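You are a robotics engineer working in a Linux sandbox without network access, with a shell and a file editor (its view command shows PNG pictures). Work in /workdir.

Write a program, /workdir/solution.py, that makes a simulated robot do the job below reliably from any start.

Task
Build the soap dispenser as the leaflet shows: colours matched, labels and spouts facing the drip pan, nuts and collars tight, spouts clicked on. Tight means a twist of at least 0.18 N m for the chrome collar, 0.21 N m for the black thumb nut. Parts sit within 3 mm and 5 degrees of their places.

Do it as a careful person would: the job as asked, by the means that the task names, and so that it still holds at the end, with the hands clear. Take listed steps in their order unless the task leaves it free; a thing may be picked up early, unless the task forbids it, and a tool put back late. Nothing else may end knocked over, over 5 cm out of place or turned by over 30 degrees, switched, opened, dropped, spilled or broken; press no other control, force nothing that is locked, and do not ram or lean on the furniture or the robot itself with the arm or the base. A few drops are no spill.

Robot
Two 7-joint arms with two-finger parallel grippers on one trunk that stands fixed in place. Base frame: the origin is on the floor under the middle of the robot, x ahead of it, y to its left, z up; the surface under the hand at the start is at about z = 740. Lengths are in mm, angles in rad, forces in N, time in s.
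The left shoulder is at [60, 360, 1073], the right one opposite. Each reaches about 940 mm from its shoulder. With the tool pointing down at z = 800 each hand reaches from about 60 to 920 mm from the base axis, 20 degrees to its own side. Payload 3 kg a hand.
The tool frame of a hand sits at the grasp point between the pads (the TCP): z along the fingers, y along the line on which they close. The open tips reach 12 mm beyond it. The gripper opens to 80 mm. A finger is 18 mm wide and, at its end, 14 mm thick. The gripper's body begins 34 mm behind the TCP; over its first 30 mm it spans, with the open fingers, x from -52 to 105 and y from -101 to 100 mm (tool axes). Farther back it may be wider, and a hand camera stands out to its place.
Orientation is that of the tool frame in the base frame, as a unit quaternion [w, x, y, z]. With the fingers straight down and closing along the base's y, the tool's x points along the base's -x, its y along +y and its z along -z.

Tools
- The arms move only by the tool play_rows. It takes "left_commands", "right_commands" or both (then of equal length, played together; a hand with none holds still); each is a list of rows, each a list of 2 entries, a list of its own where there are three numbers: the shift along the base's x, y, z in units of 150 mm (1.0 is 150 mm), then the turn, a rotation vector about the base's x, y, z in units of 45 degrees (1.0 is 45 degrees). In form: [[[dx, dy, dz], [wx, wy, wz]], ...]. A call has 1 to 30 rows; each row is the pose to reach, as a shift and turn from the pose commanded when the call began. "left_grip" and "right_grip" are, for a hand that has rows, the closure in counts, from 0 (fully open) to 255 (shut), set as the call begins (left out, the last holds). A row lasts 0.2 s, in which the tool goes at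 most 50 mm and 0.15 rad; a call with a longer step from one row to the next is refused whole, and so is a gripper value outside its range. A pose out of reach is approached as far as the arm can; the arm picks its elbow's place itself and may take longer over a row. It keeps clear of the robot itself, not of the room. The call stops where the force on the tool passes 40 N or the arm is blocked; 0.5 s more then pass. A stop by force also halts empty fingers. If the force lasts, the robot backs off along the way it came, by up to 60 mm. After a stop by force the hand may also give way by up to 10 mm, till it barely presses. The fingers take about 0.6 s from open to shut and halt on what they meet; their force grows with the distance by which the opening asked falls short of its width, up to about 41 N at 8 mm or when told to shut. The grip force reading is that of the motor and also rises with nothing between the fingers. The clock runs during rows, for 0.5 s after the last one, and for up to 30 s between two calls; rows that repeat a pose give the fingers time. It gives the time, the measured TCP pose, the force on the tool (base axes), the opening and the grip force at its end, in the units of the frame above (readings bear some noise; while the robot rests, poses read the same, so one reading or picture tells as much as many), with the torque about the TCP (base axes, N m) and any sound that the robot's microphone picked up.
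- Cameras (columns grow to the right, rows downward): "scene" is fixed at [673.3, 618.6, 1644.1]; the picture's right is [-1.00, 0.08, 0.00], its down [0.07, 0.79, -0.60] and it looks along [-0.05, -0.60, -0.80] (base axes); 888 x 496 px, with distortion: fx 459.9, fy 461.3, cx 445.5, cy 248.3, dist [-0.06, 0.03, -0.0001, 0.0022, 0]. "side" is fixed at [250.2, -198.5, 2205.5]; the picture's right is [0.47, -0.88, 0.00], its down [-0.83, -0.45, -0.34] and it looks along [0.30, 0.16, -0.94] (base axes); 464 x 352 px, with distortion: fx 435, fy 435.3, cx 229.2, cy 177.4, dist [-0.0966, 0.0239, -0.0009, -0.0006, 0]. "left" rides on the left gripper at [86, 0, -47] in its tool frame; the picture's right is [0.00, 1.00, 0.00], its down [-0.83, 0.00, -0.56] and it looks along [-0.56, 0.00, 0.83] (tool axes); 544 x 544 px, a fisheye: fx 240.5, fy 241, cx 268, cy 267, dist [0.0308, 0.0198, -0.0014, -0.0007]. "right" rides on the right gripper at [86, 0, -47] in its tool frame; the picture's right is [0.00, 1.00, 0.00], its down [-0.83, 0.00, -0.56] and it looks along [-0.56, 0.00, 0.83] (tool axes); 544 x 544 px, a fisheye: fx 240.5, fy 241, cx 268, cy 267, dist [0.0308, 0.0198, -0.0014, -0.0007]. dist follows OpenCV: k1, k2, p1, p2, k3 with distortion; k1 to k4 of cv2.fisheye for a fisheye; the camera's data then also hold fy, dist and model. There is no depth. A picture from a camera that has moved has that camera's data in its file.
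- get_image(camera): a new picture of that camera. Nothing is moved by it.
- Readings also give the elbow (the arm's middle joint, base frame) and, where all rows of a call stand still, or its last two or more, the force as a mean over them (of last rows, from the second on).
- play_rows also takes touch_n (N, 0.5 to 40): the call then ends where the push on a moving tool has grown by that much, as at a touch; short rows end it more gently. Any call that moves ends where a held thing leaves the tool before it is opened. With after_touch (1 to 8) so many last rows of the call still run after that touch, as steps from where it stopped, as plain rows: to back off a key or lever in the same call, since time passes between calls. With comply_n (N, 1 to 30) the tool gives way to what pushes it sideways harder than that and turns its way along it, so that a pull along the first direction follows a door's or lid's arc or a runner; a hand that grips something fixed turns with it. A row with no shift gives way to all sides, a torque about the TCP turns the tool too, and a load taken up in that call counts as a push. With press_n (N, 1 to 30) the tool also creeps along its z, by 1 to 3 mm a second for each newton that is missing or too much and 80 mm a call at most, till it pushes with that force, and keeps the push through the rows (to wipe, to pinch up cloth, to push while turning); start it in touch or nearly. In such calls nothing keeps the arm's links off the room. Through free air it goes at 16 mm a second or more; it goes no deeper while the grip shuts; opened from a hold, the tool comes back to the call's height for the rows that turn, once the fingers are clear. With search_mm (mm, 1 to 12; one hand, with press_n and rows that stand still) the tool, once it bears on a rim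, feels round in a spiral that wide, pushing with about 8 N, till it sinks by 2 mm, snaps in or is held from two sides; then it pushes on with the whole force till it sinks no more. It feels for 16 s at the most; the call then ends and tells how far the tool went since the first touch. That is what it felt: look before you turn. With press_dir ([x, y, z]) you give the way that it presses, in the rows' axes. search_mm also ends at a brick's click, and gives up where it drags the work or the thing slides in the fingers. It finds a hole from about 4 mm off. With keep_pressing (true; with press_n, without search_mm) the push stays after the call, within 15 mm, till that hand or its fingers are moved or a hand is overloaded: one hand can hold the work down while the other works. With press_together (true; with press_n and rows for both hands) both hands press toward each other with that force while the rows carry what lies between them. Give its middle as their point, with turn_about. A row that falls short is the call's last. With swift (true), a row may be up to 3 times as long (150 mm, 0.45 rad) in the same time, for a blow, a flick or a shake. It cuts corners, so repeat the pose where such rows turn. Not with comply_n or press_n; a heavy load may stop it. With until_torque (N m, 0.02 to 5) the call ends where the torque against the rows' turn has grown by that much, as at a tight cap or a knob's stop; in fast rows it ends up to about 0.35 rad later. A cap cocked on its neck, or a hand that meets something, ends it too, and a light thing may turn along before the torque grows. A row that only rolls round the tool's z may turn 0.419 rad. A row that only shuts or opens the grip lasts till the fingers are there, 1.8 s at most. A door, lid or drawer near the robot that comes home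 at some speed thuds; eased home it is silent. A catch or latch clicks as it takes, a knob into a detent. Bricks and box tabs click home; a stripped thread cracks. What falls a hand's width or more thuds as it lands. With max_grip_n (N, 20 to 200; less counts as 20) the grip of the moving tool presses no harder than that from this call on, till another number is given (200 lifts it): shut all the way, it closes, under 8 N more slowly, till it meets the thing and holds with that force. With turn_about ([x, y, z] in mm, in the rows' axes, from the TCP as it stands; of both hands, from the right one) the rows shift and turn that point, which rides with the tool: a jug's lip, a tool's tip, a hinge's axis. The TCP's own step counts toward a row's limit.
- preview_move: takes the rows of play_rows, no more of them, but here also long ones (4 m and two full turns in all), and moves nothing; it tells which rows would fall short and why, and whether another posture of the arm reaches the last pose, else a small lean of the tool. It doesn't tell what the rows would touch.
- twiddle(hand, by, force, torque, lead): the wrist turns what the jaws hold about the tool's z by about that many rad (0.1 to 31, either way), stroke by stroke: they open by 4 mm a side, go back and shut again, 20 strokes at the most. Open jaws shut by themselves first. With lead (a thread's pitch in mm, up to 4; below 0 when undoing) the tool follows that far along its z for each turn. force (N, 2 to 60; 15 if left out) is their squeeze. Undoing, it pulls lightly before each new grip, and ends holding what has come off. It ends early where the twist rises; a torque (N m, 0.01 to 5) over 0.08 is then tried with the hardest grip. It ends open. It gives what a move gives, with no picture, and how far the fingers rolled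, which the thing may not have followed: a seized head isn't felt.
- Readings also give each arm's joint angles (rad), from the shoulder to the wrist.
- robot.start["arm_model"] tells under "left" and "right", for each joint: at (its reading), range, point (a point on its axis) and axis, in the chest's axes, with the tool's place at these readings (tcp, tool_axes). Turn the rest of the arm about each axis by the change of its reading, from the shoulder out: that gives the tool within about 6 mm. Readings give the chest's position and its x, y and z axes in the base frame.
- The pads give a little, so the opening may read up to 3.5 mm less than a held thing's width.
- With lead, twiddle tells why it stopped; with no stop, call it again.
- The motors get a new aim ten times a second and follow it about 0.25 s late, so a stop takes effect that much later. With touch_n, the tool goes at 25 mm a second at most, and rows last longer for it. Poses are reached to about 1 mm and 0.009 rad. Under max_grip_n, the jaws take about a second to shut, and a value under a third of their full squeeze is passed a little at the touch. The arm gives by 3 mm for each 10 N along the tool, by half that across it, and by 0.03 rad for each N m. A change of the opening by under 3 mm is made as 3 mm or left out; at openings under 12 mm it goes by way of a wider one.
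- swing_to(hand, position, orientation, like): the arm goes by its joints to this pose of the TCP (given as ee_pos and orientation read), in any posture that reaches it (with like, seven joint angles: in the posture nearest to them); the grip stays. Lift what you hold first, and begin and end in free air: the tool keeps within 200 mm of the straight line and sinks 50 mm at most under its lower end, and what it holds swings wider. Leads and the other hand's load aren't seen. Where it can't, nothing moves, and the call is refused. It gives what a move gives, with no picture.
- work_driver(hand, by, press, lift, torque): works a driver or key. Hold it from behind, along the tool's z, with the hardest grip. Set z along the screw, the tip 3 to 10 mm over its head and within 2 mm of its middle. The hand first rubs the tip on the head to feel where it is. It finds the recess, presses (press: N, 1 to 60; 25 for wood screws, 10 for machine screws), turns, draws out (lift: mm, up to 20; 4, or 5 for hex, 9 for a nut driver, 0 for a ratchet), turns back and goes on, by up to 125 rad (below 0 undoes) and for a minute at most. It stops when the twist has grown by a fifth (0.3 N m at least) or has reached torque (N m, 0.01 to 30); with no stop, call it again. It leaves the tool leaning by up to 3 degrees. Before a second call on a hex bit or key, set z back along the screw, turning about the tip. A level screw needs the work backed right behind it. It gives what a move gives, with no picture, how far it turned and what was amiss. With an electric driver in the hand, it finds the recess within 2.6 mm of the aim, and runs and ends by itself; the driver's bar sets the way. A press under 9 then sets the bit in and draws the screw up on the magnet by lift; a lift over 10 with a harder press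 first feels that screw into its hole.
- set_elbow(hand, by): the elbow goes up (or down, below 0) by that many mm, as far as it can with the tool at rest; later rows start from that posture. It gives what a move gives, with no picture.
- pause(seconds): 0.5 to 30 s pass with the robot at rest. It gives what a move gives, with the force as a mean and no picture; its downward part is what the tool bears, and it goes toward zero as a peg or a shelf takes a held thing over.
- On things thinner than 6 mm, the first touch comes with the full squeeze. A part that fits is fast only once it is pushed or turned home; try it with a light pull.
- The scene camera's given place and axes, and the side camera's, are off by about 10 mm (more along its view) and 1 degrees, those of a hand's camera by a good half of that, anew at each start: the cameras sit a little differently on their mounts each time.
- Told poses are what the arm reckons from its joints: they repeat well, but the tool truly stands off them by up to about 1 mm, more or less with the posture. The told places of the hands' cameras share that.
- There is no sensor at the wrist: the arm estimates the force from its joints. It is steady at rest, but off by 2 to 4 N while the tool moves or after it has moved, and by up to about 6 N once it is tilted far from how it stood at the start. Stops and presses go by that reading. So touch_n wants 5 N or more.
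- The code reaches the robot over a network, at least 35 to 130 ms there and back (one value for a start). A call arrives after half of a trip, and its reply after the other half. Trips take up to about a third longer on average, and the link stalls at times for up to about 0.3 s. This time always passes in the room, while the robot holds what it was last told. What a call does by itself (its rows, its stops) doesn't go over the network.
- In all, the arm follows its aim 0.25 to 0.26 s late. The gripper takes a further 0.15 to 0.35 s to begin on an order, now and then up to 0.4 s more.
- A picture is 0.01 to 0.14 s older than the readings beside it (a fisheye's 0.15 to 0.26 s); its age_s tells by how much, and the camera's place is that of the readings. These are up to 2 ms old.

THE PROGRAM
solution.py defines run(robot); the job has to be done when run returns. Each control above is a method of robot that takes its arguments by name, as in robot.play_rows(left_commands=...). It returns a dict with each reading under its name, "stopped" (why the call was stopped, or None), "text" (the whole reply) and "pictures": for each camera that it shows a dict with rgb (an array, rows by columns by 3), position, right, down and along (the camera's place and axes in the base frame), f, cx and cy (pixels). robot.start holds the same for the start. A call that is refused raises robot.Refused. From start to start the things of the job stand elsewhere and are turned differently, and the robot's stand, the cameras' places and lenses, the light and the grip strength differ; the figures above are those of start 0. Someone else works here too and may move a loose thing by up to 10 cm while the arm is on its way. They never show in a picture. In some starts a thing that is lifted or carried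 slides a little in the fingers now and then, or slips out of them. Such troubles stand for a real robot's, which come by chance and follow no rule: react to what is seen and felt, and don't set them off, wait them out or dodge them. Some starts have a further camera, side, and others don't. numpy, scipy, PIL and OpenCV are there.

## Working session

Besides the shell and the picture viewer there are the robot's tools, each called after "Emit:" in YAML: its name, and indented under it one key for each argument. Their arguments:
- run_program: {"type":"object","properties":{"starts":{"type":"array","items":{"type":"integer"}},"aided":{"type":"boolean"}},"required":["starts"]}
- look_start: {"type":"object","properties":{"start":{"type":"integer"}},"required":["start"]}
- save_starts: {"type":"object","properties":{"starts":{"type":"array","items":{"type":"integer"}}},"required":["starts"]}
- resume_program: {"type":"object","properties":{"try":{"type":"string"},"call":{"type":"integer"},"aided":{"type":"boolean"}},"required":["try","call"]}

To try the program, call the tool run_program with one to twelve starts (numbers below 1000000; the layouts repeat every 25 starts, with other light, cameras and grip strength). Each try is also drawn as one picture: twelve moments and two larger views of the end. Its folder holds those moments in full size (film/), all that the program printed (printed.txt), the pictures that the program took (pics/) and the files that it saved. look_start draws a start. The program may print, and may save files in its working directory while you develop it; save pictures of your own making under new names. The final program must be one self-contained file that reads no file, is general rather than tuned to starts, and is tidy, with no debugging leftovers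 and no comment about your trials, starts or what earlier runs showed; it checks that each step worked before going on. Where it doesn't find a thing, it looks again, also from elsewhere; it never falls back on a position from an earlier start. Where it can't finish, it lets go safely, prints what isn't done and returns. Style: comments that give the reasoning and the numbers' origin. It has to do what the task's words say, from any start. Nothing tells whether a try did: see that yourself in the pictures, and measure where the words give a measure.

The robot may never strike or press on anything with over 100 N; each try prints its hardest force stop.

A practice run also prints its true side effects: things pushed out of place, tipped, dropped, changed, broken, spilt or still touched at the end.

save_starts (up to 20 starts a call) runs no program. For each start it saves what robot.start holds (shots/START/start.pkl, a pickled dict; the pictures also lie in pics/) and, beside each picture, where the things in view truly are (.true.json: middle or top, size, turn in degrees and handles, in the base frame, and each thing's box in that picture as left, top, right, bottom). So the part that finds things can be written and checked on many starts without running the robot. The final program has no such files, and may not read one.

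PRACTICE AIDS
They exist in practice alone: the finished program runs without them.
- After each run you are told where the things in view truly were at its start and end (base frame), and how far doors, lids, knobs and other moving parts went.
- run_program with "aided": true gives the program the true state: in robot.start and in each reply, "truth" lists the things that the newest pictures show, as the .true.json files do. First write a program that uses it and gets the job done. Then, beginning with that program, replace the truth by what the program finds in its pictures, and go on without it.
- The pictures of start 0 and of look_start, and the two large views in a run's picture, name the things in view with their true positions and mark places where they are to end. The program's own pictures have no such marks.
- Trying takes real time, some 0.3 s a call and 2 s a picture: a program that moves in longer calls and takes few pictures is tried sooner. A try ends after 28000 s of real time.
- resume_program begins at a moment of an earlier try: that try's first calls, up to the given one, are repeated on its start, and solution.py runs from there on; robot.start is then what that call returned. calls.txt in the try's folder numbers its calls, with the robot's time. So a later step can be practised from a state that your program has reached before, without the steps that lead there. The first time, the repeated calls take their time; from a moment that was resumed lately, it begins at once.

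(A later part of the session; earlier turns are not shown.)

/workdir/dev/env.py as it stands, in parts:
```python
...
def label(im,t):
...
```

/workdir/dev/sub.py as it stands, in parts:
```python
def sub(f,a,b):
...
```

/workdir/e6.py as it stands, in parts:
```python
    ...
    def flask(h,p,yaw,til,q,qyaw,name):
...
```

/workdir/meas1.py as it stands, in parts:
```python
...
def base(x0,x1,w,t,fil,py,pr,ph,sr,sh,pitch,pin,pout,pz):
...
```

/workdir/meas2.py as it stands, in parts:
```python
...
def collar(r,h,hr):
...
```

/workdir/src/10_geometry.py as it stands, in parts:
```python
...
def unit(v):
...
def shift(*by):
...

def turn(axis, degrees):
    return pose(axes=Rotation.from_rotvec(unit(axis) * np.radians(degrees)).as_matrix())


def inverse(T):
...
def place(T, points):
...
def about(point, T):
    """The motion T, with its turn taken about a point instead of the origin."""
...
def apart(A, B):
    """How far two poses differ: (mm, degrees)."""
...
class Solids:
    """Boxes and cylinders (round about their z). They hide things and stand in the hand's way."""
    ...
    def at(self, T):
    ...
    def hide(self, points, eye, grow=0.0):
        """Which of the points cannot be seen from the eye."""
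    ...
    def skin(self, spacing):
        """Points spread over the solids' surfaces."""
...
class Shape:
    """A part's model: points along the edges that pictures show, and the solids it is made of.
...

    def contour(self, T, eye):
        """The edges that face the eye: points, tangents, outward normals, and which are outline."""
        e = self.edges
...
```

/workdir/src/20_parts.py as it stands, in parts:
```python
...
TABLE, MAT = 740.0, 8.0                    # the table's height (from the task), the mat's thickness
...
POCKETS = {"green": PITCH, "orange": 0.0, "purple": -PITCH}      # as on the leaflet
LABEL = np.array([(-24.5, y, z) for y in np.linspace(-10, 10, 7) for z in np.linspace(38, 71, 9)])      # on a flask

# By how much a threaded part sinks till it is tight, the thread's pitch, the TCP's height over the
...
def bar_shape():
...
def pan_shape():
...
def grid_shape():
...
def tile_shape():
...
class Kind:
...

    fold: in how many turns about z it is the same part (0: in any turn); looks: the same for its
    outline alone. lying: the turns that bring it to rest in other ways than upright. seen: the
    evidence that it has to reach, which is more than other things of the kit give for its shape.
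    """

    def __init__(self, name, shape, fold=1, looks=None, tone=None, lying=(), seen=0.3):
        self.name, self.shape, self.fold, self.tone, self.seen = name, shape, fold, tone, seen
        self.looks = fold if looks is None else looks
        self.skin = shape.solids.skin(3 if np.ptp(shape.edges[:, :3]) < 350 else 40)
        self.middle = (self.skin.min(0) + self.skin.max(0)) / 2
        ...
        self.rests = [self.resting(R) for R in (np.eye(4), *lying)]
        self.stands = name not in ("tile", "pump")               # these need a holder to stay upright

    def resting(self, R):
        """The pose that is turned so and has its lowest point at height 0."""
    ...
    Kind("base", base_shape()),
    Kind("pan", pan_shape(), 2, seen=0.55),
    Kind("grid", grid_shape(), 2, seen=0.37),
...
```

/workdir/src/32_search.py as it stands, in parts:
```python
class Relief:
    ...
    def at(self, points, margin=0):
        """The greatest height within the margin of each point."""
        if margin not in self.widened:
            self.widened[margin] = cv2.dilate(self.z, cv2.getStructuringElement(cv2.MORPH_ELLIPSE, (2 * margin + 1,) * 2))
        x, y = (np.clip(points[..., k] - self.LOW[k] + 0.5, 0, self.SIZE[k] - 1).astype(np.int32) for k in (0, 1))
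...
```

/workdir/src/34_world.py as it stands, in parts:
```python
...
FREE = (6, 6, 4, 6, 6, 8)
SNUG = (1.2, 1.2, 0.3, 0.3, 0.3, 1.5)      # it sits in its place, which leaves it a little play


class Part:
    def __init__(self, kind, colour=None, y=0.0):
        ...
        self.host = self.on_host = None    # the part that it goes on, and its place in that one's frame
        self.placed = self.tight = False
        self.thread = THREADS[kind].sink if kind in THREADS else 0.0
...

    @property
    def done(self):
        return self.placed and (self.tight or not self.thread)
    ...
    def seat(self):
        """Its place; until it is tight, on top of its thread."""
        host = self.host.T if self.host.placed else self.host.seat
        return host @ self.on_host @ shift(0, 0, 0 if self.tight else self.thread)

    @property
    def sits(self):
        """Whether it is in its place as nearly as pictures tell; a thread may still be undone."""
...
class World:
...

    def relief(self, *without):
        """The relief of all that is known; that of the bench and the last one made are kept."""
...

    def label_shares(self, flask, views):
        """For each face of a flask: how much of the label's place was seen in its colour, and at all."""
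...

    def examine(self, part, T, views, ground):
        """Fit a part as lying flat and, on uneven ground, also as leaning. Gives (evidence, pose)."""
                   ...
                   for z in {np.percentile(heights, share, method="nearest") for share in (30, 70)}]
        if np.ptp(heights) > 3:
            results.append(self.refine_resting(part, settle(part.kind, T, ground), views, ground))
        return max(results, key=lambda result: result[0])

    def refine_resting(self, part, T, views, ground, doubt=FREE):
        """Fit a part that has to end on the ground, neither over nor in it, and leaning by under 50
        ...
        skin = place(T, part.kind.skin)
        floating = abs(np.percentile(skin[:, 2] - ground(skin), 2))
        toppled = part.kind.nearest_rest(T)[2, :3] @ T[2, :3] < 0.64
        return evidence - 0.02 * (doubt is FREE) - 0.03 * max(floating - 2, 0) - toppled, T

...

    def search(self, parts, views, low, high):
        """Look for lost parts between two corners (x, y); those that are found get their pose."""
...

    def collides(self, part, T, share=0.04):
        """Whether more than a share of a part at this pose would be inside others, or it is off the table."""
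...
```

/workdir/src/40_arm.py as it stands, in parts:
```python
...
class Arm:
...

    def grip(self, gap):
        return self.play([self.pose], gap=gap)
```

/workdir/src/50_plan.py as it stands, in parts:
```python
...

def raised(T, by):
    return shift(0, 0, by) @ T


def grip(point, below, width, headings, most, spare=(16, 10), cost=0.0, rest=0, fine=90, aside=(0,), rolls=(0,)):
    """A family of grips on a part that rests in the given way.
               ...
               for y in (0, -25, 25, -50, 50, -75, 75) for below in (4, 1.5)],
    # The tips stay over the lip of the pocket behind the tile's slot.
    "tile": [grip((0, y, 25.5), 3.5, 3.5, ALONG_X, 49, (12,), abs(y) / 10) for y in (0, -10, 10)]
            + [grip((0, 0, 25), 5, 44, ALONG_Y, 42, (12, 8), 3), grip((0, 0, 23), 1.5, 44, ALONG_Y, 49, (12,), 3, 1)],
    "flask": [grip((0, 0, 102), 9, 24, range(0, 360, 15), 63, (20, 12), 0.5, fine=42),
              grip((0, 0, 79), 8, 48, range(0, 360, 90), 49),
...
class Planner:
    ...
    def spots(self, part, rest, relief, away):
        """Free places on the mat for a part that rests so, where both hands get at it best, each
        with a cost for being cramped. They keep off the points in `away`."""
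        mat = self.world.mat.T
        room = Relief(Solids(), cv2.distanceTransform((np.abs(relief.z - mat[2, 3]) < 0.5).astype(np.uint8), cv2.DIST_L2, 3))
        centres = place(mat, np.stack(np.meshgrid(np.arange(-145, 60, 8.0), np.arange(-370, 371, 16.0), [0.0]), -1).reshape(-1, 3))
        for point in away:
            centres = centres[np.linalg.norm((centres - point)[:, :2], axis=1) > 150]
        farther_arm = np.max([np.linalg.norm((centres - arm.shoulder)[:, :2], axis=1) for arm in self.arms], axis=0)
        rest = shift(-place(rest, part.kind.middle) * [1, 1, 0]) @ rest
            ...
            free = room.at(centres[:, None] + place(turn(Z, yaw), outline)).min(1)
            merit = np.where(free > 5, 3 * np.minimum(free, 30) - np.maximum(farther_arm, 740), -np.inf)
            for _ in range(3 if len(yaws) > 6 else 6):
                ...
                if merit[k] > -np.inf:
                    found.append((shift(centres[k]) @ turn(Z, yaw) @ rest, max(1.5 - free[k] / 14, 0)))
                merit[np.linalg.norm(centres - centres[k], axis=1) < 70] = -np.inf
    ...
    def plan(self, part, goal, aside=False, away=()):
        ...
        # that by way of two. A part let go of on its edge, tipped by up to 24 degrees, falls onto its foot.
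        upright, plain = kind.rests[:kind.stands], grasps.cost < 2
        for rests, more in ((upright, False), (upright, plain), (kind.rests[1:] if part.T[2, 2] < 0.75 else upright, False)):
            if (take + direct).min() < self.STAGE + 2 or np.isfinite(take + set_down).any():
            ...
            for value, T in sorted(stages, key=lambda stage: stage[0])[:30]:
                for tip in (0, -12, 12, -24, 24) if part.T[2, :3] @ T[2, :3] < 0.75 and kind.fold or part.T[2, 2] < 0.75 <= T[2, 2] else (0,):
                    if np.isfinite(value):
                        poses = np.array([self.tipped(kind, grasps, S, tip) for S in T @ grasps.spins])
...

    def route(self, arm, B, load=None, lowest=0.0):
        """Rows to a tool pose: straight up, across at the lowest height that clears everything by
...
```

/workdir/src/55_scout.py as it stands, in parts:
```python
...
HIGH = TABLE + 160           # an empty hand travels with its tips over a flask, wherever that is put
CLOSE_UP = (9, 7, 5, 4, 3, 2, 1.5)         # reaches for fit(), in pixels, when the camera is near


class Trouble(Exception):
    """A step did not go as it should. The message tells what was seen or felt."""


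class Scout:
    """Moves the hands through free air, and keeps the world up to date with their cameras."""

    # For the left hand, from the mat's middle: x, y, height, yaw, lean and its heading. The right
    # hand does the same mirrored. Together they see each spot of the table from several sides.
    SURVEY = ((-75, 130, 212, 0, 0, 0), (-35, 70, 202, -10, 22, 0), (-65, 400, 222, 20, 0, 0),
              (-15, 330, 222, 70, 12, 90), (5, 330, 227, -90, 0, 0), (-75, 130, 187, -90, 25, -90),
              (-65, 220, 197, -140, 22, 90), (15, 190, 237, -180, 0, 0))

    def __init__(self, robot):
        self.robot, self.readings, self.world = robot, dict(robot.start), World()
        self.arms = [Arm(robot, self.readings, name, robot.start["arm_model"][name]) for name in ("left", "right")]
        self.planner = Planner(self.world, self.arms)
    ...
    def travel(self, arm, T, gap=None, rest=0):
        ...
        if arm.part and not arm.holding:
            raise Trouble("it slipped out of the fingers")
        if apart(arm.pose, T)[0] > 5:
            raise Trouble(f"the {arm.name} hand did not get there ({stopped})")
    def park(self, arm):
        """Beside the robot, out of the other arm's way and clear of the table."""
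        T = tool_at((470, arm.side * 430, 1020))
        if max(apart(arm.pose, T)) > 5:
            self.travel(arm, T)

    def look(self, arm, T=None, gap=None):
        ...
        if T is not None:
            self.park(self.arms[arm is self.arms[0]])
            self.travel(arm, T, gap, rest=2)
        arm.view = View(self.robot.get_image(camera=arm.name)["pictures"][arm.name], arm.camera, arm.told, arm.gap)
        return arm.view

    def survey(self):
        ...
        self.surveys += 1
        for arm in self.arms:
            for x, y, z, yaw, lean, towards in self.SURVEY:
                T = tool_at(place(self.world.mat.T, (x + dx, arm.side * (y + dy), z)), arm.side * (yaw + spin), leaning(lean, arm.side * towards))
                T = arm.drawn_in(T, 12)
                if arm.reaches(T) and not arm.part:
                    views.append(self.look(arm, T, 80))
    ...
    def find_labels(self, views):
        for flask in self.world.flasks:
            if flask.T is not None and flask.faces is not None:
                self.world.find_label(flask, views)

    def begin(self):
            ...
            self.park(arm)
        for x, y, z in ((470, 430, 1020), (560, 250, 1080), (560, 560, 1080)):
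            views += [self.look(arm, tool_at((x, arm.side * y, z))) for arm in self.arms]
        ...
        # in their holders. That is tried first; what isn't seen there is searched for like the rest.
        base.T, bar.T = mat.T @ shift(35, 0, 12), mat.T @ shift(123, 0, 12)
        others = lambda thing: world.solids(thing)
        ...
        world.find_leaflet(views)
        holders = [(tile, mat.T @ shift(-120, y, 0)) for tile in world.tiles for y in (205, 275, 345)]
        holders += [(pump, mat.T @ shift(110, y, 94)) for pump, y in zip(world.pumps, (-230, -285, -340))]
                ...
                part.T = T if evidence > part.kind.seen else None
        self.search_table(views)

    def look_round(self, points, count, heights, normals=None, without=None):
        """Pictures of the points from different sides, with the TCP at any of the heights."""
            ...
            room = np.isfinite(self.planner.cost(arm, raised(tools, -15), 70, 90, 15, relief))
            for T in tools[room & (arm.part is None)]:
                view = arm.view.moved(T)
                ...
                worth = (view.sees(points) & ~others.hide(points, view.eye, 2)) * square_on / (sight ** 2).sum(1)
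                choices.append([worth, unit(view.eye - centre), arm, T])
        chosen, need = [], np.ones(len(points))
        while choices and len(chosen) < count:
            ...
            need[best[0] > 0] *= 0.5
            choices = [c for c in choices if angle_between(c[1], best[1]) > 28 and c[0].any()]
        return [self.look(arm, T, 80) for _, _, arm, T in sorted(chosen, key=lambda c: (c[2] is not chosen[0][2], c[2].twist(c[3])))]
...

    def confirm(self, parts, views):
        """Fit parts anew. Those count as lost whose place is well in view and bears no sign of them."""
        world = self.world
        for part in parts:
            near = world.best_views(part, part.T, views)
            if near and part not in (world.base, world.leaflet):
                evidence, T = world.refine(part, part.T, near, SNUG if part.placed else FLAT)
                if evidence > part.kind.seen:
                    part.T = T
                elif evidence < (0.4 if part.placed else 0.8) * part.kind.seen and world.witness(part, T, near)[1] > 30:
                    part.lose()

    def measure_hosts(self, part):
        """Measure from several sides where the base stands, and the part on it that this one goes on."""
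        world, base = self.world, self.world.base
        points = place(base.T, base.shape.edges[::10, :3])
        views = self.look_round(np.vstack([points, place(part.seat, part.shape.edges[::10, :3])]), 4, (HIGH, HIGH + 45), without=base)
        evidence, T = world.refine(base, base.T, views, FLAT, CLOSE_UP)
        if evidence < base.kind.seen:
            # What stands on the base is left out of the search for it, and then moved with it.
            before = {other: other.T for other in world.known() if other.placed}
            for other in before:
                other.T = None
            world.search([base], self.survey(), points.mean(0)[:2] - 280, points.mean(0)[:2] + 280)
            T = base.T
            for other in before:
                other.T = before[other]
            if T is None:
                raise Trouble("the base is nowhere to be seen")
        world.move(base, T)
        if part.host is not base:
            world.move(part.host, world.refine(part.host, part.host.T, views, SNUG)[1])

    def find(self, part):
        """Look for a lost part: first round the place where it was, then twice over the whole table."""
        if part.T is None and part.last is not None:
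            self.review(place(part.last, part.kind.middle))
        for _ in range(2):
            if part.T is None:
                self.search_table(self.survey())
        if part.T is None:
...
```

View /workdir/v/a.png

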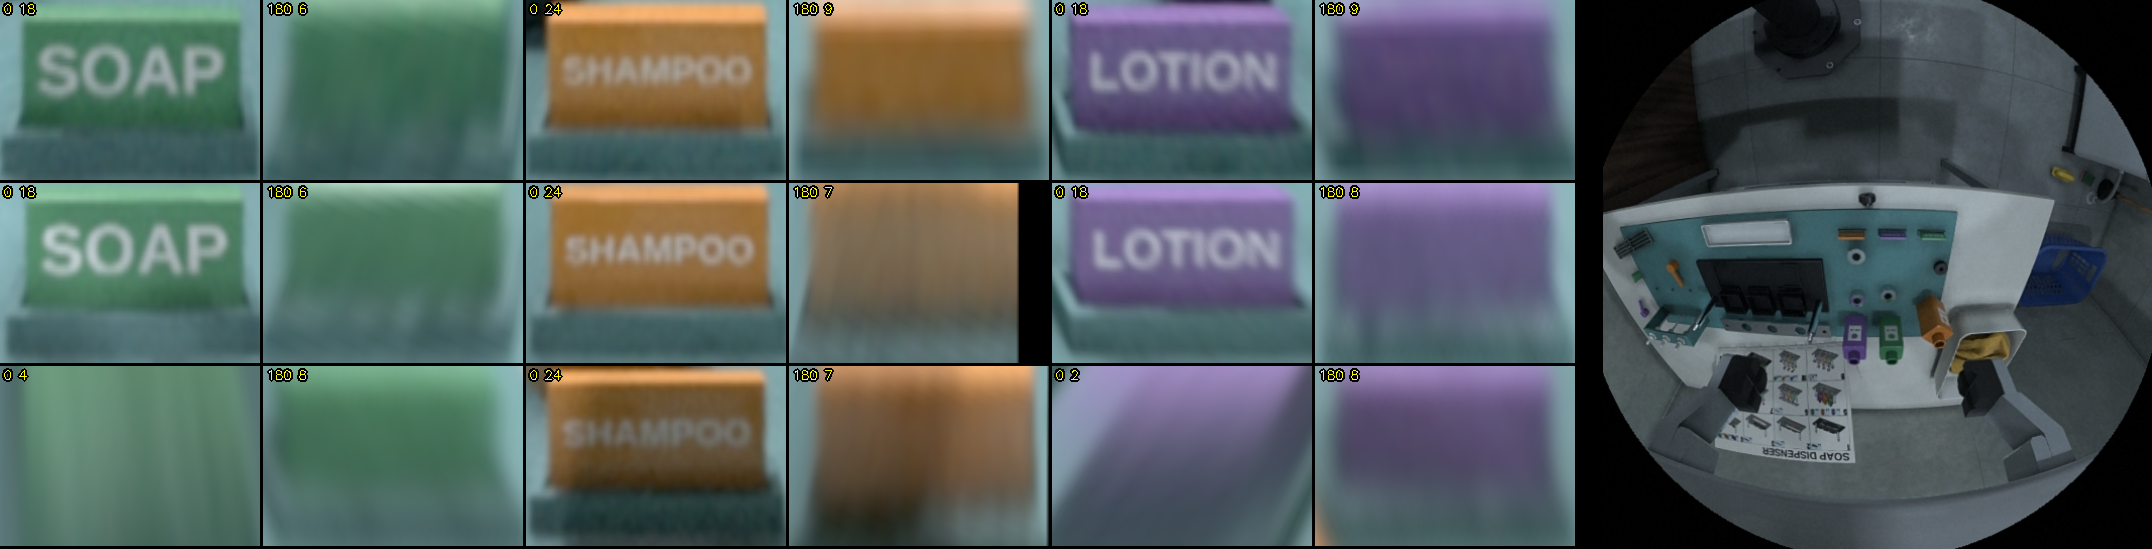

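```bash
cd /workdir && cp -r src src_018 && cat > /tmp/e1.py <<'E'
import sys; sys.path.insert(0,'dev')
from sub import sub
# ---------------- geometry
sub(10,'''def turn(axis, degrees):''','''def raised(T, by):
    return shift(0, 0, by) @ T


def turn(axis, degrees):''')
sub(10,'''    def contour(self, T, eye):
        """The edges that face''','''    def join(self, other, T):
        e = other.edges
        turned = [e[:, k:k + 3] @ T[:3, :3].T for k in (3, 6, 9)]
        self.edges = np.vstack([self.edges, np.column_stack([place(T, e[:, :3]), *turned, e[:, 12:]])])
        self.solids += other.solids.at(T)

    def contour(self, T, eye):
        """The edges that face''')
sub(50,'''def raised(T, by):
    return shift(0, 0, by) @ T


''','')
# ---------------- parts
sub(20,'''LABEL = np.array([(-24.5, y, z) for y in np.linspace(-10, 10, 7) for z in np.linspace(38, 71, 9)])      # on a flask
''','''
# Where the kit's holders keep its parts, in the mat's frame.
HOLDERS = {"bar": [(123, 0, 12)], "tile": [(-120, y, 0) for y in (205, 275, 345)], "pump": [(110, y, 94) for y in (-230, -285, -340)]}

# Rows of points on a flask's label and on a tile's lettering; and the four turns that leave the
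# part's outline as it is, but not its label.
LABELS = {"flask": (np.array([[(-24.5, y, z) for y in np.linspace(-10, 10, 7)] for z in np.linspace(38, 71, 9)]),
                    np.array([turn(Z, 90 * k) for k in range(4)])),
          "tile": (np.array([[(-2.0, y, z) for y in np.linspace(-16, 16, 33)] for z in (17, 18, 19)]),
                   np.array([np.eye(4)] + [about((0, 0, 14), turn(axis, 180)) for axis in (Z, X, Y)]))}
''')
sub(20,'''    fold: in how many turns about z it is the same part (0: in any turn); looks: the same for its
    outline alone. lying: the turns that bring it to rest in other ways than upright. seen: the
    evidence that it has to reach, which is more than other things of the kit give for its shape.
    """

    def __init__(self, name, shape, fold=1, looks=None, tone=None, lying=(), seen=0.3):
        self.name, self.shape, self.fold, self.tone, self.seen = name, shape, fold, tone, seen
        self.looks = fold if looks is None else looks
''','''    entry: how far over its place it can first catch on a rim. fold: in how many turns about z it
    is the same part (0: in any turn); looks: the same for its outline alone. lying: the turns that
    bring it to rest in other ways than upright. seen: the evidence that it has to reach, which is
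    more than other things of the kit give for its shape.
    """

    def __init__(self, name, shape, entry=0.0, fold=1, looks=None, tone=None, lying=(), seen=0.3):
        self.name, self.shape, self.entry, self.fold, self.tone, self.seen = name, shape, entry, fold, tone, seen
        self.looks = fold if looks is None else looks
        self.label, self.likes = LABELS.get(name, (None, np.eye(4)[None]))
''')
sub(20,'''        self.stands = name not in ("tile", "pump")               # these need a holder to stay upright
''','''        self.stands = name not in ("tile", "pump")               # these need a holder to stay upright
        self.unheld = [rest for rest in self.rests if self.stands or abs(rest[2, 2]) < 0.5]
''')
s=open('src/20_parts.py').read(); i=s.index('    Kind("pan"')
s=s[:i]+'''    Kind("pan", pan_shape(), 5, 2, seen=0.55),
    Kind("grid", grid_shape(), 10.5, 2, seen=0.37),
    Kind("tile", tile_shape(), 8, 1, 2, lying=[turn(Y, 90), turn(Y, -90), turn(Y, 180)]),
    Kind("flask", flask_shape(), 21, 1, 4, lying=[turn(X, 90)]),
    Kind("bar", bar_shape(), 21, 2, seen=0.5),
    Kind("nut", nut_shape(), 5, 0, tone="black", lying=[turn(X, 90), turn(X, 180)]),
    Kind("pump", pump_shape(), 26, 0, lying=[turn(X, 84)]),
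    Kind("collar", collar_shape(), 9, 0, seen=0.5),
    # On its side a spout rests on its cylinder and the tip of its arm; upside down, on its top.
    Kind("spout", spout_shape(), 11, lying=[turn(Y, -8) @ turn(X, 90), turn(Y, -8) @ turn(X, -90), turn(X, 180)]))}
'''
open('src/20_parts.py','w').write(s)
# ---------------- search
sub(32,'''        """The greatest height within the margin of each point."""
        if margin not in self.widened:
            self.widened[margin] = cv2.dilate(self.z, cv2.getStructuringElement(cv2.MORPH_ELLIPSE, (2 * margin + 1,) * 2))''','''        """The greatest height within the margin of each point; for a margin below 0, the least."""
        if margin not in self.widened:
            disc = cv2.getStructuringElement(cv2.MORPH_ELLIPSE, (2 * abs(margin) + 1,) * 2)
            self.widened[margin] = (cv2.dilate if margin > 0 else cv2.erode)(self.z, disc)''')
# ---------------- world
s=open('src/34_world.py').read(); i=s.index('        self.placed = self.tight = False'); j=s.index('    @property\n    def done')
s=s[:i]+'''        self.fitted = False                # whether the hand felt it go into its place
        self.placed = self.tight = False   # whether it was seen there, and is screwed or clicked fast
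        self.thread = THREADS[kind].sink if kind in THREADS else 0.0
        self.turned = 0.0                  # how far it has been screwed on
        self.misses = []                   # tool poses with which something went wrong
        self.ghosts = []                   # places where the fingers did not find it
        self.lose()

    def lose(self):
        self.last, self.T, self.placed = self.last if self.T is None else self.T, None, False
        self.views = []                    # the pictures that its pose is from
        self.inspected = False             # whether those were taken from close by, from several sides
        # Until its label is found: for each place where that may be, what was seen there.
        self.faces = None if self.kind.label is None else np.zeros((4, 2))

    def find(self, T, views):
        """Of the poses with the same outline, the one is taken that is turned least from the last."""
        self.T, self.views = min(T @ self.kind.likes, key=lambda like: 0 if self.last is None else apart(like, self.last)[1]), views

    def off(self, T):
        """By how much a pose differs from the part's own, where that is most."""
        return np.linalg.norm(place(T, self.kind.skin) - place(self.T, self.kind.skin), axis=1).max()

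'''+s[j:]
open('src/34_world.py','w').write(s)
sub(34,'''        host = self.host.T if self.host.placed else self.host.seat
        return host @ self.on_host @ shift(0, 0, 0 if self.tight else self.thread)
''','''        host = self.host.T if self.host.placed else self.host.seat
        if self.host.kind.name == "flask":                       # it may stand a little askew in its pocket
            host = pose(host[:3, 3], self.host.seat[:3, :3])
        return host @ self.on_host @ shift(0, 0, 0 if self.tight else self.thread)
''')
sub(34,'''    def relief(self, *without):''','''    def loose(self, *without):
        return [part for part in self.known(self.leaflet, *without) if not part.placed]

    def holders(self, part):
        """The part's poses in the free holders for its kind."""
        poses = [self.mat.T @ shift(at) for at in HOLDERS.get(part.kind.name, ())]
        return [T for T in poses if all(np.linalg.norm(other.middle - place(T, part.kind.middle)) > 25 for other in self.known(part))]

    def locked(self, part):
        """Whether a part is held fast by a thread or a click, its own or that of a part over it."""
        over = {"flask": self.nuts, "bar": self.nuts, "pump": [collar for collar in self.collars if collar.host is part.host]}
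        return any(other.tight for other in over.get(part.kind.name, [part]))

    def relief(self, *without):''')
s=open('src/34_world.py').read(); i=s.index('    def label_shares'); j=s.index('    def examine')
s=s[:i]+'''    def refine_base(self, views):
        """Fit the base together with all that sits on it, which hides much of it. Gives (evidence, pose)."""
        whole, placed = Shape(), [part for part in self.known() if part.placed]
        for part in placed:
            whole.join(part.shape, inverse(self.base.T) @ part.T)
        others = self.solids(*placed)
        T = fit(whole, self.base.T, views, others, FLAT, reaches=CLOSE_UP)
        agreement, weight = np.sum([view.evidence(whole, T, others) for view in views], axis=0)
        return agreement / (weight + 3), T

    def label_shares(self, part, views):
        """For each place where a part's label may be: how much of it was seen bare, and at all."""
        shares, others = np.zeros((4, 2)), self.solids(part)
        for (k, face), view in itertools.product(enumerate(part.T @ part.kind.likes), views):
            points = place(face, part.kind.label)
            sight = view.eye - points.mean((0, 1))
            square_on, uv, points = -face[:3, 0] @ unit(sight), view.project(points), points.reshape(-1, 3)
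            weight = (view.sees(points) & ~others.hide(points, view.eye, 3)) * square_on * 200 ** 2 / (sight @ sight)
            if part.kind.name == "flask" and square_on > 0.25:
                shares[k] += np.mean(weight * sample(view.tones[part.tone], uv).ravel() / 255), weight.mean()
            elif part.kind.name == "tile" and weight.min() > 0.5:                # only close-ups show its letters
                # White letters make the colour's paleness go up and down along the row.
                rgb = sample(view.image, uv).mean(0)
                paleness = rgb.min(1) / (rgb.max(1) + 1)
                rough = np.std(paleness - ndimage.gaussian_filter1d(paleness, 3))
                shares[k] += weight.mean() * np.array([np.exp(-(rough / 0.014) ** 2), 1])
        return shares

    def find_label(self, part, views):
        """Turn a part's pose to put the label where it is likeliest. That is sure once the label is
        seen, or three of its four places are seen bare."""
        likes = part.kind.likes
        bare, weight = (faces := part.faces + self.label_shares(part, views)).T
        # A label shows under a sixth of the flask's colour; a bare face, even with glare, over a quarter.
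        share = np.where(weight > 0.08, bare / (weight + 1e-9), 0.23)
        turned = np.array([apart(part.T @ like, part.T if part.last is None else part.last)[1] for like in likes])
        best = likes[np.argmin(share + 1e-5 * turned)]
        part.T, part.faces = part.T @ best, faces[[np.abs(likes - best @ like).sum((1, 2)).argmin() for like in likes]]
        if share.min() < 0.2 or (share > 0.26).sum() == 3:
            part.faces = None

'''+s[j:]
open('src/34_world.py','w').write(s)
sub(34,'''        if np.ptp(heights) > 3:
            results.append(self.refine_resting(part, settle(part.kind, T, ground), views, ground))
''','''        if np.ptp(heights) > 3:
            results.append(self.refine_resting(part, settle(part.kind, T, ground), views, ground))
        if part.last is not None and (self.relief(part).at(skin) - ground(skin)).max() > 3:      # it fell on thin walls
            results.append(self.refine_resting(part, settle(part.kind, T, self.relief(part).at), views, ground))
''')
sub(34,'''        floating = abs(np.percentile(skin[:, 2] - ground(skin), 2))
        toppled = part.kind.nearest_rest(T)[2, :3] @ T[2, :3] < 0.64
        return evidence - 0.02 * (doubt is FREE) - 0.03 * max(floating - 2, 0) - toppled, T''','''        floating = np.percentile(skin[:, 2] - self.relief(part).at(skin, 1), 1)
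        sunk = np.percentile(ground(skin, -3) - skin[:, 2], 98)
        toppled = part.kind.nearest_rest(T)[2, :3] @ T[2, :3] < 0.64
        return evidence - 0.02 * (doubt is FREE) - 0.03 * max(floating - 2, 0) - 0.08 * max(sunk - 2, 0) - toppled, T''')
s=open('src/34_world.py').read(); i=s.index('    def search(self'); j=s.index('    def collides')
s=s[:i]+'''    def caught(self, part, views):
        """Fits for a part that was last over a holder or its own place: in it, or caught on top of it."""
        entry = part.kind.entry
        for T in self.holders(part) + ([part.seat] if part.host and part.host.placed else []):
            if np.linalg.norm((T - part.last)[:2, 3]) < 100 and (near := self.best_views(part, T, views)):
                for height, doubt in ((0, FLAT), (0, FREE), (entry / 2, FREE), (entry, FREE)):
                    evidence, fitted = self.refine(part, raised(T, height), near, doubt)
                    # An empty place has some edges like the part's own, so it takes more to count.
                    yield evidence - 0.05 - 0.03 * (doubt is FREE), fitted, near

    def search(self, parts, views, low, high):
        """Look for lost parts between two corners (x, y); those that are found get their pose."""
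        ground = self.ground()
        flat = Layers(views, low, high, ground)
        # A part that leans on a step has its foot on the lower ground beside it.
        lowest = lambda cells: ndimage.minimum_filter(ground(cells), 29)
        stepped = Layers(views, low, high, lowest)
        by_a_step = np.ptp([f(flat.cells[..., 2], 15) for f in (ndimage.minimum_filter, ndimage.maximum_filter)], axis=0) > 3
        for part in parts:
            kind, results = part.kind, []

            def merit(result):
                evidence, T, _ = result
                return evidence - 0.12 * sum(np.linalg.norm(place(T, kind.middle) - ghost) < 8 for ghost in part.ghosts)

            def consider(layers, rest, count, fitter, allowed=True):
                span = 360 if rest[2, 2] ** 2 < 0.99 else 360 / kind.looks if kind.looks else 1
                # The turn between two tries moves the part's end by under two cells.
                yaws = np.arange(0, span, min(200 / kind.radius, 12))
                seeds = [seed for seed in layers.find(part.shape, rest, yaws, part.tone, 14, allowed)
                         if not self.collides(part, seed[1], 0.12)]
                for score, T in seeds[:count]:
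                    near = self.best_views(part, T, views)
                    if near and score > 0.4 * seeds[0][0]:
                        evidence, T = fitter(part, T, near, ground)
                        if not self.collides(part, T):
                            # It is likeliest upright, and not on top of something else.
                            perched = place(T, kind.skin)[:, 2].min() > TABLE + MAT + 3
                            results.append((evidence - 0.03 * (1 - T[2, 2]) - 0.12 * perched * (part.last is None), T, near))
                results.sort(key=merit, reverse=True)

            if part.last is not None and (near := self.best_views(part, part.last, views)):
                evidence, T = self.refine_resting(part, part.last, near, ground)
                results += [] if self.collides(part, T) else [(evidence, T, near)]
            for rest in kind.unheld:
                consider(flat, rest, 4 if rest[2, 2] > 0.9 else 2, self.examine)
            if not results or merit(results[0]) < kind.seen + 0.15:
                if kind.radius < 45:
                    for degrees, axis in itertools.product((22, 44, 66), (X, -X, Y, -Y) if kind.looks else (X,)):
                        consider(stepped, kind.resting(turn(axis, degrees)), 2, self.refine_resting, by_a_step)
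                else:                      # a long part may bridge two things as high as the base
                    consider(flat, raised(kind.unheld[0], 12), 2, self.examine)
            if results and results[0][0] > 0.5 * kind.seen:
                results[0] = *self.polish(part, *results[0], ground), results[0][2]
            if part.last is not None:
                results += self.caught(part, views)
            if results and merit(best := max(results, key=merit)) > kind.seen:
                part.find(*best[1:])

'''+s[j:]
open('src/34_world.py','w').write(s)
sub(34,'''SNUG = (1.2, 1.2, 0.3, 0.3, 0.3, 1.5)      # it sits in its place, which leaves it a little play
''','''SNUG = (1.2, 1.2, 0.3, 0.3, 0.3, 1.5)      # it sits in its place, which leaves it a little play
CLOSE_UP = (9, 7, 5, 4, 3, 2, 1.5)         # reaches for fit(), in pixels, when the camera is near
''')
sub(55,'''CLOSE_UP = (9, 7, 5, 4, 3, 2, 1.5)         # reaches for fit(), in pixels, when the camera is near
''','')
# ---------------- arm
sub(40,'''    def grip(self, gap):
        return self.play([self.pose], gap=gap)''','''    def grip(self, gap, **options):
        return self.play([self.pose], gap=gap, **options)

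    def feel(self):
        """Press down and feel round in a spiral, till what is held sinks into its place."""
        return self.play([self.pose] * 3, press_n=8, search_mm=3, press_dir=[0, 0, -1])

    @property
    def skew(self):
        """How far the upper arm is rolled (rad). posture() takes the elbow to be straight up, at 0."""
        return abs(self.read("joint angles")[2])

    def straighten(self):
        """Bring the elbow back up; the arm's own choice lets it wander off in the course of many moves."""
        pose = dict(position=self.read("ee_pos"), orientation=self.read("orientation"))
        self.readings.update(self.robot.swing_to(hand=self.name, like=[-0.6, 0.1, 0, 2.1, 0, 1, -0.6], **pose))''')
E
python /tmp/e1.py && cat dev/sub.py && grep -h "q[-0-9]" runs/018_start4/log.txt | grep travel | head -5; cat dev/sv.py
```

```text
def sub(f,a,b):
    f='/workdir/src/'+[x for x in __import__('os').listdir('/workdir/src') if x.startswith(str(f))][0]
    s=open(f).read(); assert s.count(a)==1,(f,a,s.count(a)); open(f,'w').write(s.replace(a,b))
1|2     l travel 4 470.9,428.7,1019.8 d 0.9,-1.3,-0.2 a0.2 F -0.6,0.2,0.6 Mz0.03 j-0.126 q-0.0,-0.3,-0.1,-0.1 g80.1/0  
2|4     r travel 7 469.2,-429.6,1019.2 d -0.8,0.4,-0.8 a0.5 F -1.4,0.8,-0.4 Mz0.05 j-0.129 q-0.0,-0.3,-0.1,-0.1 g80.1/0  
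3|6     l travel 3 468.9,430.9,1020.9 d -1.1,0.9,0.9 a0.4 F 0.0,-0.8,0.6 Mz0.09 j-0.131 q-0.0,-0.3,-0.1,-0.1 g80.1/0  
5|8     r travel 3 469.8,-430.3,1020.5 d -0.2,-0.3,0.5 a0.4 F -1.4,0.2,0.2 Mz-0.07 j-0.127 q-0.0,-0.3,-0.1,-0.1 g80.1/0  
7|11     l travel 11 664.8,69.9,959.5 d -0.2,-0.1,-0.5 a0.1 F -0.6,0.1,-0.6 Mz-0.05 j0.497 q0.3,0.5,0.1,-0.1 g80.1/0  
import pickle,glob,numpy as np,cv2,sys
def survey(i):
    f=glob.glob(f'/workdir/runs/01[345]_start{i}/survey.pkl')[0]; return pickle.load(open(f,'rb'))
if __name__=='__main__':
    d=survey(int(sys.argv[1])); ims=[(255*(v['pic']['rgb'][:420,:,::-1]/255)**.7).astype(np.uint8) for v in d['views']]
    for k,im in enumerate(ims): cv2.putText(im,str(k),(5,25),0,.8,(0,0,255),2)
    a=np.vstack([np.hstack(ims[r*4:r*4+4]) for r in range(4)]); cv2.imwrite('/workdir/v/a.png',cv2.resize(a,None,fx=.85,fy=.85,interpolation=cv2.INTER_AREA))
    print({k:(type(v).__name__) for k,v in d['start'].items()}); print(d['views'][0]['pic'].keys()); print(d['start']['pictures']['scene'].keys())
```

```bash
cd /workdir && cat > /tmp/e2.py <<'E'
import sys; sys.path.insert(0,'dev')
from sub import sub
sub(50,'''    # The tips stay over the lip of the pocket behind the tile's slot.
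    "tile": [grip((0, y, 25.5), 3.5, 3.5, ALONG_X, 49, (12,), abs(y) / 10) for y in (0, -10, 10)]
            + [grip((0, 0, 25), 5, 44, ALONG_Y, 42, (12, 8), 3), grip((0, 0, 23), 1.5, 44, ALONG_Y, 49, (12,), 3, 1)],
''','''    # By its ends, with the tips clear of the pocket's lip behind its slot. Pinched by its faces, it
    # would lean over between the pads.
    "tile": [grip((-2, 0, 22), 6, 44, ALONG_Y, 42, (12, 8)), grip((0, 0, 6), 6, 44, ALONG_Y, 56, (12, 8), rest=3, fine=-1),
             *(grip((0, 0, z), 1.5, 44, ALONG_Y, 56, (12, 8), 1, rest) for rest in (1, 2) for z in (21, 25))],
''')
sub(50,'''        """Free places on the mat for a part that rests so, where both hands get at it best, each
        with a cost for being cramped. They keep off the points in `away`."""
        mat = self.world.mat.T
''','''        """Free places on the mat for a part that rests so, where both hands get at it best, each
        with a cost for being cramped or near the points in `away`. What can't stand goes into a holder."""
        if rest[2, 2] > 0.9 and not part.kind.stands:
            return [(T @ turn(Z, yaw), 0) for T in self.world.holders(part) for yaw in (0, 180)]
        mat = self.world.mat.T
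''')
sub(50,'''        for point in away:
            centres = centres[np.linalg.norm((centres - point)[:, :2], axis=1) > 150]
''','''        # The hand's body reaches about 100 mm to each side of what it takes.
        near = np.maximum(150 - np.linalg.norm(centres[:, None, :2] - np.reshape(away, (-1, 3))[:, :2], axis=2).min(1, initial=150), 0)
''')
sub(50,'''3 * np.minimum(free, 30) - np.maximum(farther_arm, 740), -np.inf)''','''3 * np.minimum(free, 30) - np.maximum(farther_arm, 740) - 10 * near, -np.inf)''')
sub(50,'''max(1.5 - free[k] / 14, 0)))''','''max(1.5 - free[k] / 14, 0) + near[k] / 10))''')
sub(50,'''            merit = np.where(free > 5, 3''','''            merit = np.where(free > 5 + part.kind.radius / 25, 3''')
sub(50,'''        upright, plain = kind.rests[:kind.stands], grasps.cost < 2
        for rests, more in ((upright, False), (upright, plain), (kind.rests[1:] if part.T[2, 2] < 0.75 else upright, False)):''',
'''        upright, plain = kind.rests[:1], grasps.cost < 2
        lying = [rest for rest in kind.unheld if rest[2, 2] < 0.75]
        for rests, more in ((upright, False), (upright, plain), (lying if part.T[2, 2] < 0.75 else upright, False)):''')
sub(50,'''                for tip in (0, -12, 12, -24, 24) if part.T[2, :3] @ T[2, :3] < 0.75 and kind.fold or part.T[2, 2] < 0.75 <= T[2, 2] else (0,):
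''','''                turned_over = part.T[2, :3] @ T[2, :3] < 0.75 and kind.fold or part.T[2, 2] < 0.75 <= T[2, 2]
                for tip in (0, -12, 12, -24, 24) if turned_over and (kind.stands or T[2, 2] < 0.75) else (0,):
''')
s=open('src/50_plan.py').read(); i=s.index('    def route(')
s=s[:i]+'''    def push(self, arm, part):
        """Tool poses to begin and end a push on a small part with the tube of the pump in hand,
        which reaches where the hand's body has no room. It goes away from what is tall. Or None."""
        world, pump, skin = self.world, arm.part.kind.skin, place(part.T, part.kind.skin)
        with_it, without, floor = world.relief(), world.relief(part), skin[:, 2].min()
        room = Relief(Solids(), cv2.distanceTransform((without.z < floor + 45).astype(np.uint8), cv2.DIST_L2, 5))
        foot = skin[skin[:, 2] < floor + 8]
        # The tube's end stays 5 mm over the ground: pushed that low, the part slides and doesn't tip.
        centre = np.r_[foot[:, :2].mean(0), floor + 5 - pump[:, 2].min()]
        clear = lambda points, relief: (points[..., 2] > relief.at(points, 2)).all()
        pushes = []
        for way in (leaning(90, towards) for towards in range(0, 360, 6)):
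            start, steps = centre - 17.5 * way, np.linspace(0, 32, 9)[:, None, None] * way
            if clear(pump + start, with_it) and clear(pump + start + steps, without) and clear(foot + 2 * Z + steps, without):
                pushes.append((room.at(centre + 30 * way) - 8 * way[0], start, start + 35 * way))
        holds = np.array([turn(Z, spin) @ inverse(arm.hold) for spin in range(0, 360, 15)])
        for _, *ends in sorted(pushes, key=lambda push: -push[0]):
            cost = sum(self.cost(arm, shift(end) @ holds, arm.width, arm.width, 45, with_it) for end in ends)
            if np.isfinite(cost).any():
                return [shift(end) @ holds[cost.argmin()] for end in ends]
        return None

    def route(self, arm, B, load=None, lowest=0.0):
        """Rows to a tool pose: straight up, across at the lowest height that clears everything by
        15 mm, and straight down. The load is points in the tool's frame."""
        A, relief = arm.pose, self.world.relief()
        tops = [raised(T, max(lowest - T[2, 3], 0)) for T in (A, B)]
        for _ in range(6):
            tops = [arm.drawn_in(T) for T in tops]
            across = arm.sweep(*tops)
            fine = np.array([tops[0]] + [T for a, b in zip([tops[0]] + across, across) for T in between(a, b, 14, 4)])
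            points = self.hand_points(arm, fine, arm.gap, 80 if load is None else arm.gap)
            if load is not None:
                points = np.concatenate([points, load @ fine[:, :3, :3].transpose(0, 2, 1) + fine[:, None, :3, 3]], 1)
            lack = (relief.at(points, 12) + 15 - points[..., 2]).max(1)
            if lack.max() < 1:
                break
            level = (fine[:, 2, 3] + lack)[lack > 0].max()
            tops = [raised(T, max(level - T[2, 3], 0)) for T in tops]
        if load is not None:
            # A load rises only where it has to, by a slope that ends a good row early: if it slips,
            # it has less far to fall.
            need, k = np.maximum(fine[:, 2, 3] + lack, lowest), np.arange(len(fine))
            need = (need - 14 * np.maximum(np.abs(k[:, None] - k) - 4, 0)).max(1)
            need[0], need[-1] = max(need[0], A[2, 3]), max(need[-1], B[2, 3])
            need = np.minimum(np.maximum.accumulate(need), np.maximum.accumulate(need[::-1])[::-1])
            fine = [arm.drawn_in(raised(T, min(z - T[2, 3], 0))) for T, z in zip(fine, need)]
            tops, across = [fine[0], fine[-1]], arm.pace(fine)
        # A row is repeated at each corner, or the arm would cut it.
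        up = between(A, tops[0]) + tops[:1] if apart(A, tops[0])[0] > 2 else []
        down = tops[1:] + between(tops[1], B, DESCENT) if apart(B, tops[1])[0] > 0.01 else []
        return up + across + down
'''
open('src/50_plan.py','w').write(s)

# ---------------- scout
sub(55,'''    """A step did not go as it should. The message tells what was seen or felt."""
''','''    """A step did not go as it should. The message tells what was seen or felt."""


class Slip(Trouble):
    def __init__(self):
        super().__init__("it slipped out of the fingers")


class Misfit(Trouble):
    """A part's place is not where it was taken to be."""


class Missing(Trouble):
    """A part was looked for everywhere in vain."""
''')
sub(55,'''            raise Trouble("it slipped out of the fingers")
        if apart''','''            raise Slip()
        if apart''')
sub(55,'''        T = tool_at((470, arm.side * 430, 1020))
        if max(apart(arm.pose, T)) > 5:
            self.travel(arm, T)
''','''        T = tool_at((520, arm.side * 670, 1030))
        if max(apart(arm.pose, T)) > 5:
            self.travel(arm, T)
        if arm.skew > 0.35:
            arm.straighten()
''')
sub(55,'''            self.park(self.arms[arm is self.arms[0]])
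''','''            self.park(self.arms[arm is self.arms[0]])
            if arm.skew > 0.8 and not arm.part and arm.pose[2, 2] < -0.98:
                self.park(arm)
''')
sub(55,'''        for flask in self.world.flasks:
            if flask.T is not None and flask.faces is not None:
                self.world.find_label(flask, views)
''','''        for part in self.world.known():
            if part.faces is not None:
                self.world.find_label(part, views)
''')
sub(55,'''        for arm in self.arms:
            self.park(arm)
        for x, y, z in ((470, 430, 1020), (560, 250, 1080), (560, 560, 1080)):''','''        for x, y, z in ((470, 430, 1020), (560, 250, 1080), (560, 560, 1080)):''')
sub(55,'''        base.T, bar.T = mat.T @ shift(35, 0, 12), mat.T @ shift(123, 0, 12)''','''        base.T, bar.T = mat.T @ shift(35, 0, 12), world.holders(bar)[0]''')
s=open('src/55_scout.py').read(); i=s.index('        holders = [(tile'); j=s.index('        self.search_table(views)\n\n    def look_round')
s=s[:i]+'''        for part in (base, bar, *world.tiles, *world.pumps):
            for T in world.holders(part) if part.T is None else [part.T]:
                near = world.best_views(part, T, views)
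                evidence, T = world.refine(part, T, near, FLAT) if near else (0, T)
                part.T = None
                if evidence > part.kind.seen:
                    part.find(T, near)
                    break
'''+s[j:]
i=s.index('    def confirm(')
s=s[:i]+'''    def confirm(self, parts, views):
        """Fit parts anew. Those count as lost whose place is well in view and bears no sign of them."""
        world = self.world
        if world.base in parts and world.base.placed:
            evidence, T = world.refine_base(views)
            if evidence > world.base.kind.seen and world.base.off(T) > 1.5:
                world.move(world.base, T)
        for part in parts:
            near = world.best_views(part, part.T, views)
            if near and part not in (world.base, world.leaflet) and not world.locked(part):
                evidence, T = world.refine(part, part.T, near, SNUG if part.placed else FLAT)
                if evidence > part.kind.seen:
                    if not part.placed and part.off(T) > 2:
                        part.T, part.views, part.inspected = T, near, False
                elif evidence < (0.4 if part.placed else 0.8) * part.kind.seen and world.witness(part, T, near)[1] > 30:
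                    part.lose()

    def measure_hosts(self, part):
        """Measure from several sides where the base stands, and the part on it that this one goes on."""
        world, base = self.world, self.world.base
        points = place(base.T, base.shape.edges[::10, :3])
        views = self.look_round(np.vstack([points, place(part.seat, part.shape.edges[::10, :3])]), 4, (HIGH, HIGH + 45), without=base)
        evidence, T = world.refine_base(views)
        if evidence < base.kind.seen:
            # What stands on the base is left out of the search for it, and then moved with it.
            before = {other: other.T for other in world.known() if other.placed}
            for other in before:
                other.T = None
            world.search([base], self.survey(), points.mean(0)[:2] - 280, points.mean(0)[:2] + 280)
            T = base.T
            for other in before:
                other.T = before[other]
            if T is None:
                raise Missing("the base is nowhere to be seen")
        world.move(base, T)
        if part.host is not base:
            world.move(part.host, world.refine(part.host, part.host.T, views, SNUG)[1])

    def find(self, part):
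        """Look for a lost part: first round the place where it was, then twice over the whole table."""
        if part.T is None and part.last is not None:
            self.review(place(part.last, part.kind.middle))
        for _ in range(2):
            if part.T is None:
                self.search_table(self.survey())
        if part.T is None:
            raise Missing("it is nowhere to be seen")

    def close_ups(self, part):
        top = place(part.T, part.kind.skin)[:, 2].max()
        return self.look_round(place(part.T, part.shape.edges[::len(part.shape.edges) // 20 + 1, :3]), 3,
                               top + np.array([45, 80, 120, 160]), without=part)

    def inspect(self, part):
        """How a part leans or lies is only told well enough from close by."""
        views, middle, wide = self.close_ups(part), part.middle, 45 + part.kind.radius
        part.last, part.T = part.T, None
        self.world.search([part], views, middle[:2] - wide, middle[:2] + wide)
        if part.T is None:
            part.ghosts.append(middle)
            part.lose()
            raise Trouble("it is not where it was")
        part.inspected = True
        self.find_labels(views)

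    def look_at_face(self, part, face):
        """A picture of the place where the label is if the part has this pose."""
        points = place(face, part.kind.label.reshape(-1, 3)[::4])
        return self.look_round(points, 1, points[:, 2].mean() + np.array([40, 80, 125]), -face[:3, 0], part)

    def look_for_label(self, part):
        """Look at the places that have not been seen well, until the label is found."""
        for face in part.T @ part.kind.likes:
            k = np.abs(part.T @ part.kind.likes - face).sum((1, 2)).argmin()
            if part.faces is not None and part.faces[k, 1] < 0.15:
                self.find_labels(self.look_at_face(part, face))
'''
open('src/55_scout.py','w').write(s)
sub(55,'''                choices.append([worth, unit(view.eye - centre), arm, T])
''','''                if worth.any():
                    choices.append([worth, unit(view.eye - centre), arm, T])
''')
sub(55,''' > 28 and c[0].any()]''',''' > 28]''')
sub(55,'''            for T in tools[room & (arm.part is None)]:''','''            for T in tools[room]:''')
sub(55,'''                if arm.reaches(T) and not arm.part:''','''                if arm.reaches(T):''')
E
python /tmp/e2.py
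```

```text
(no output)
```

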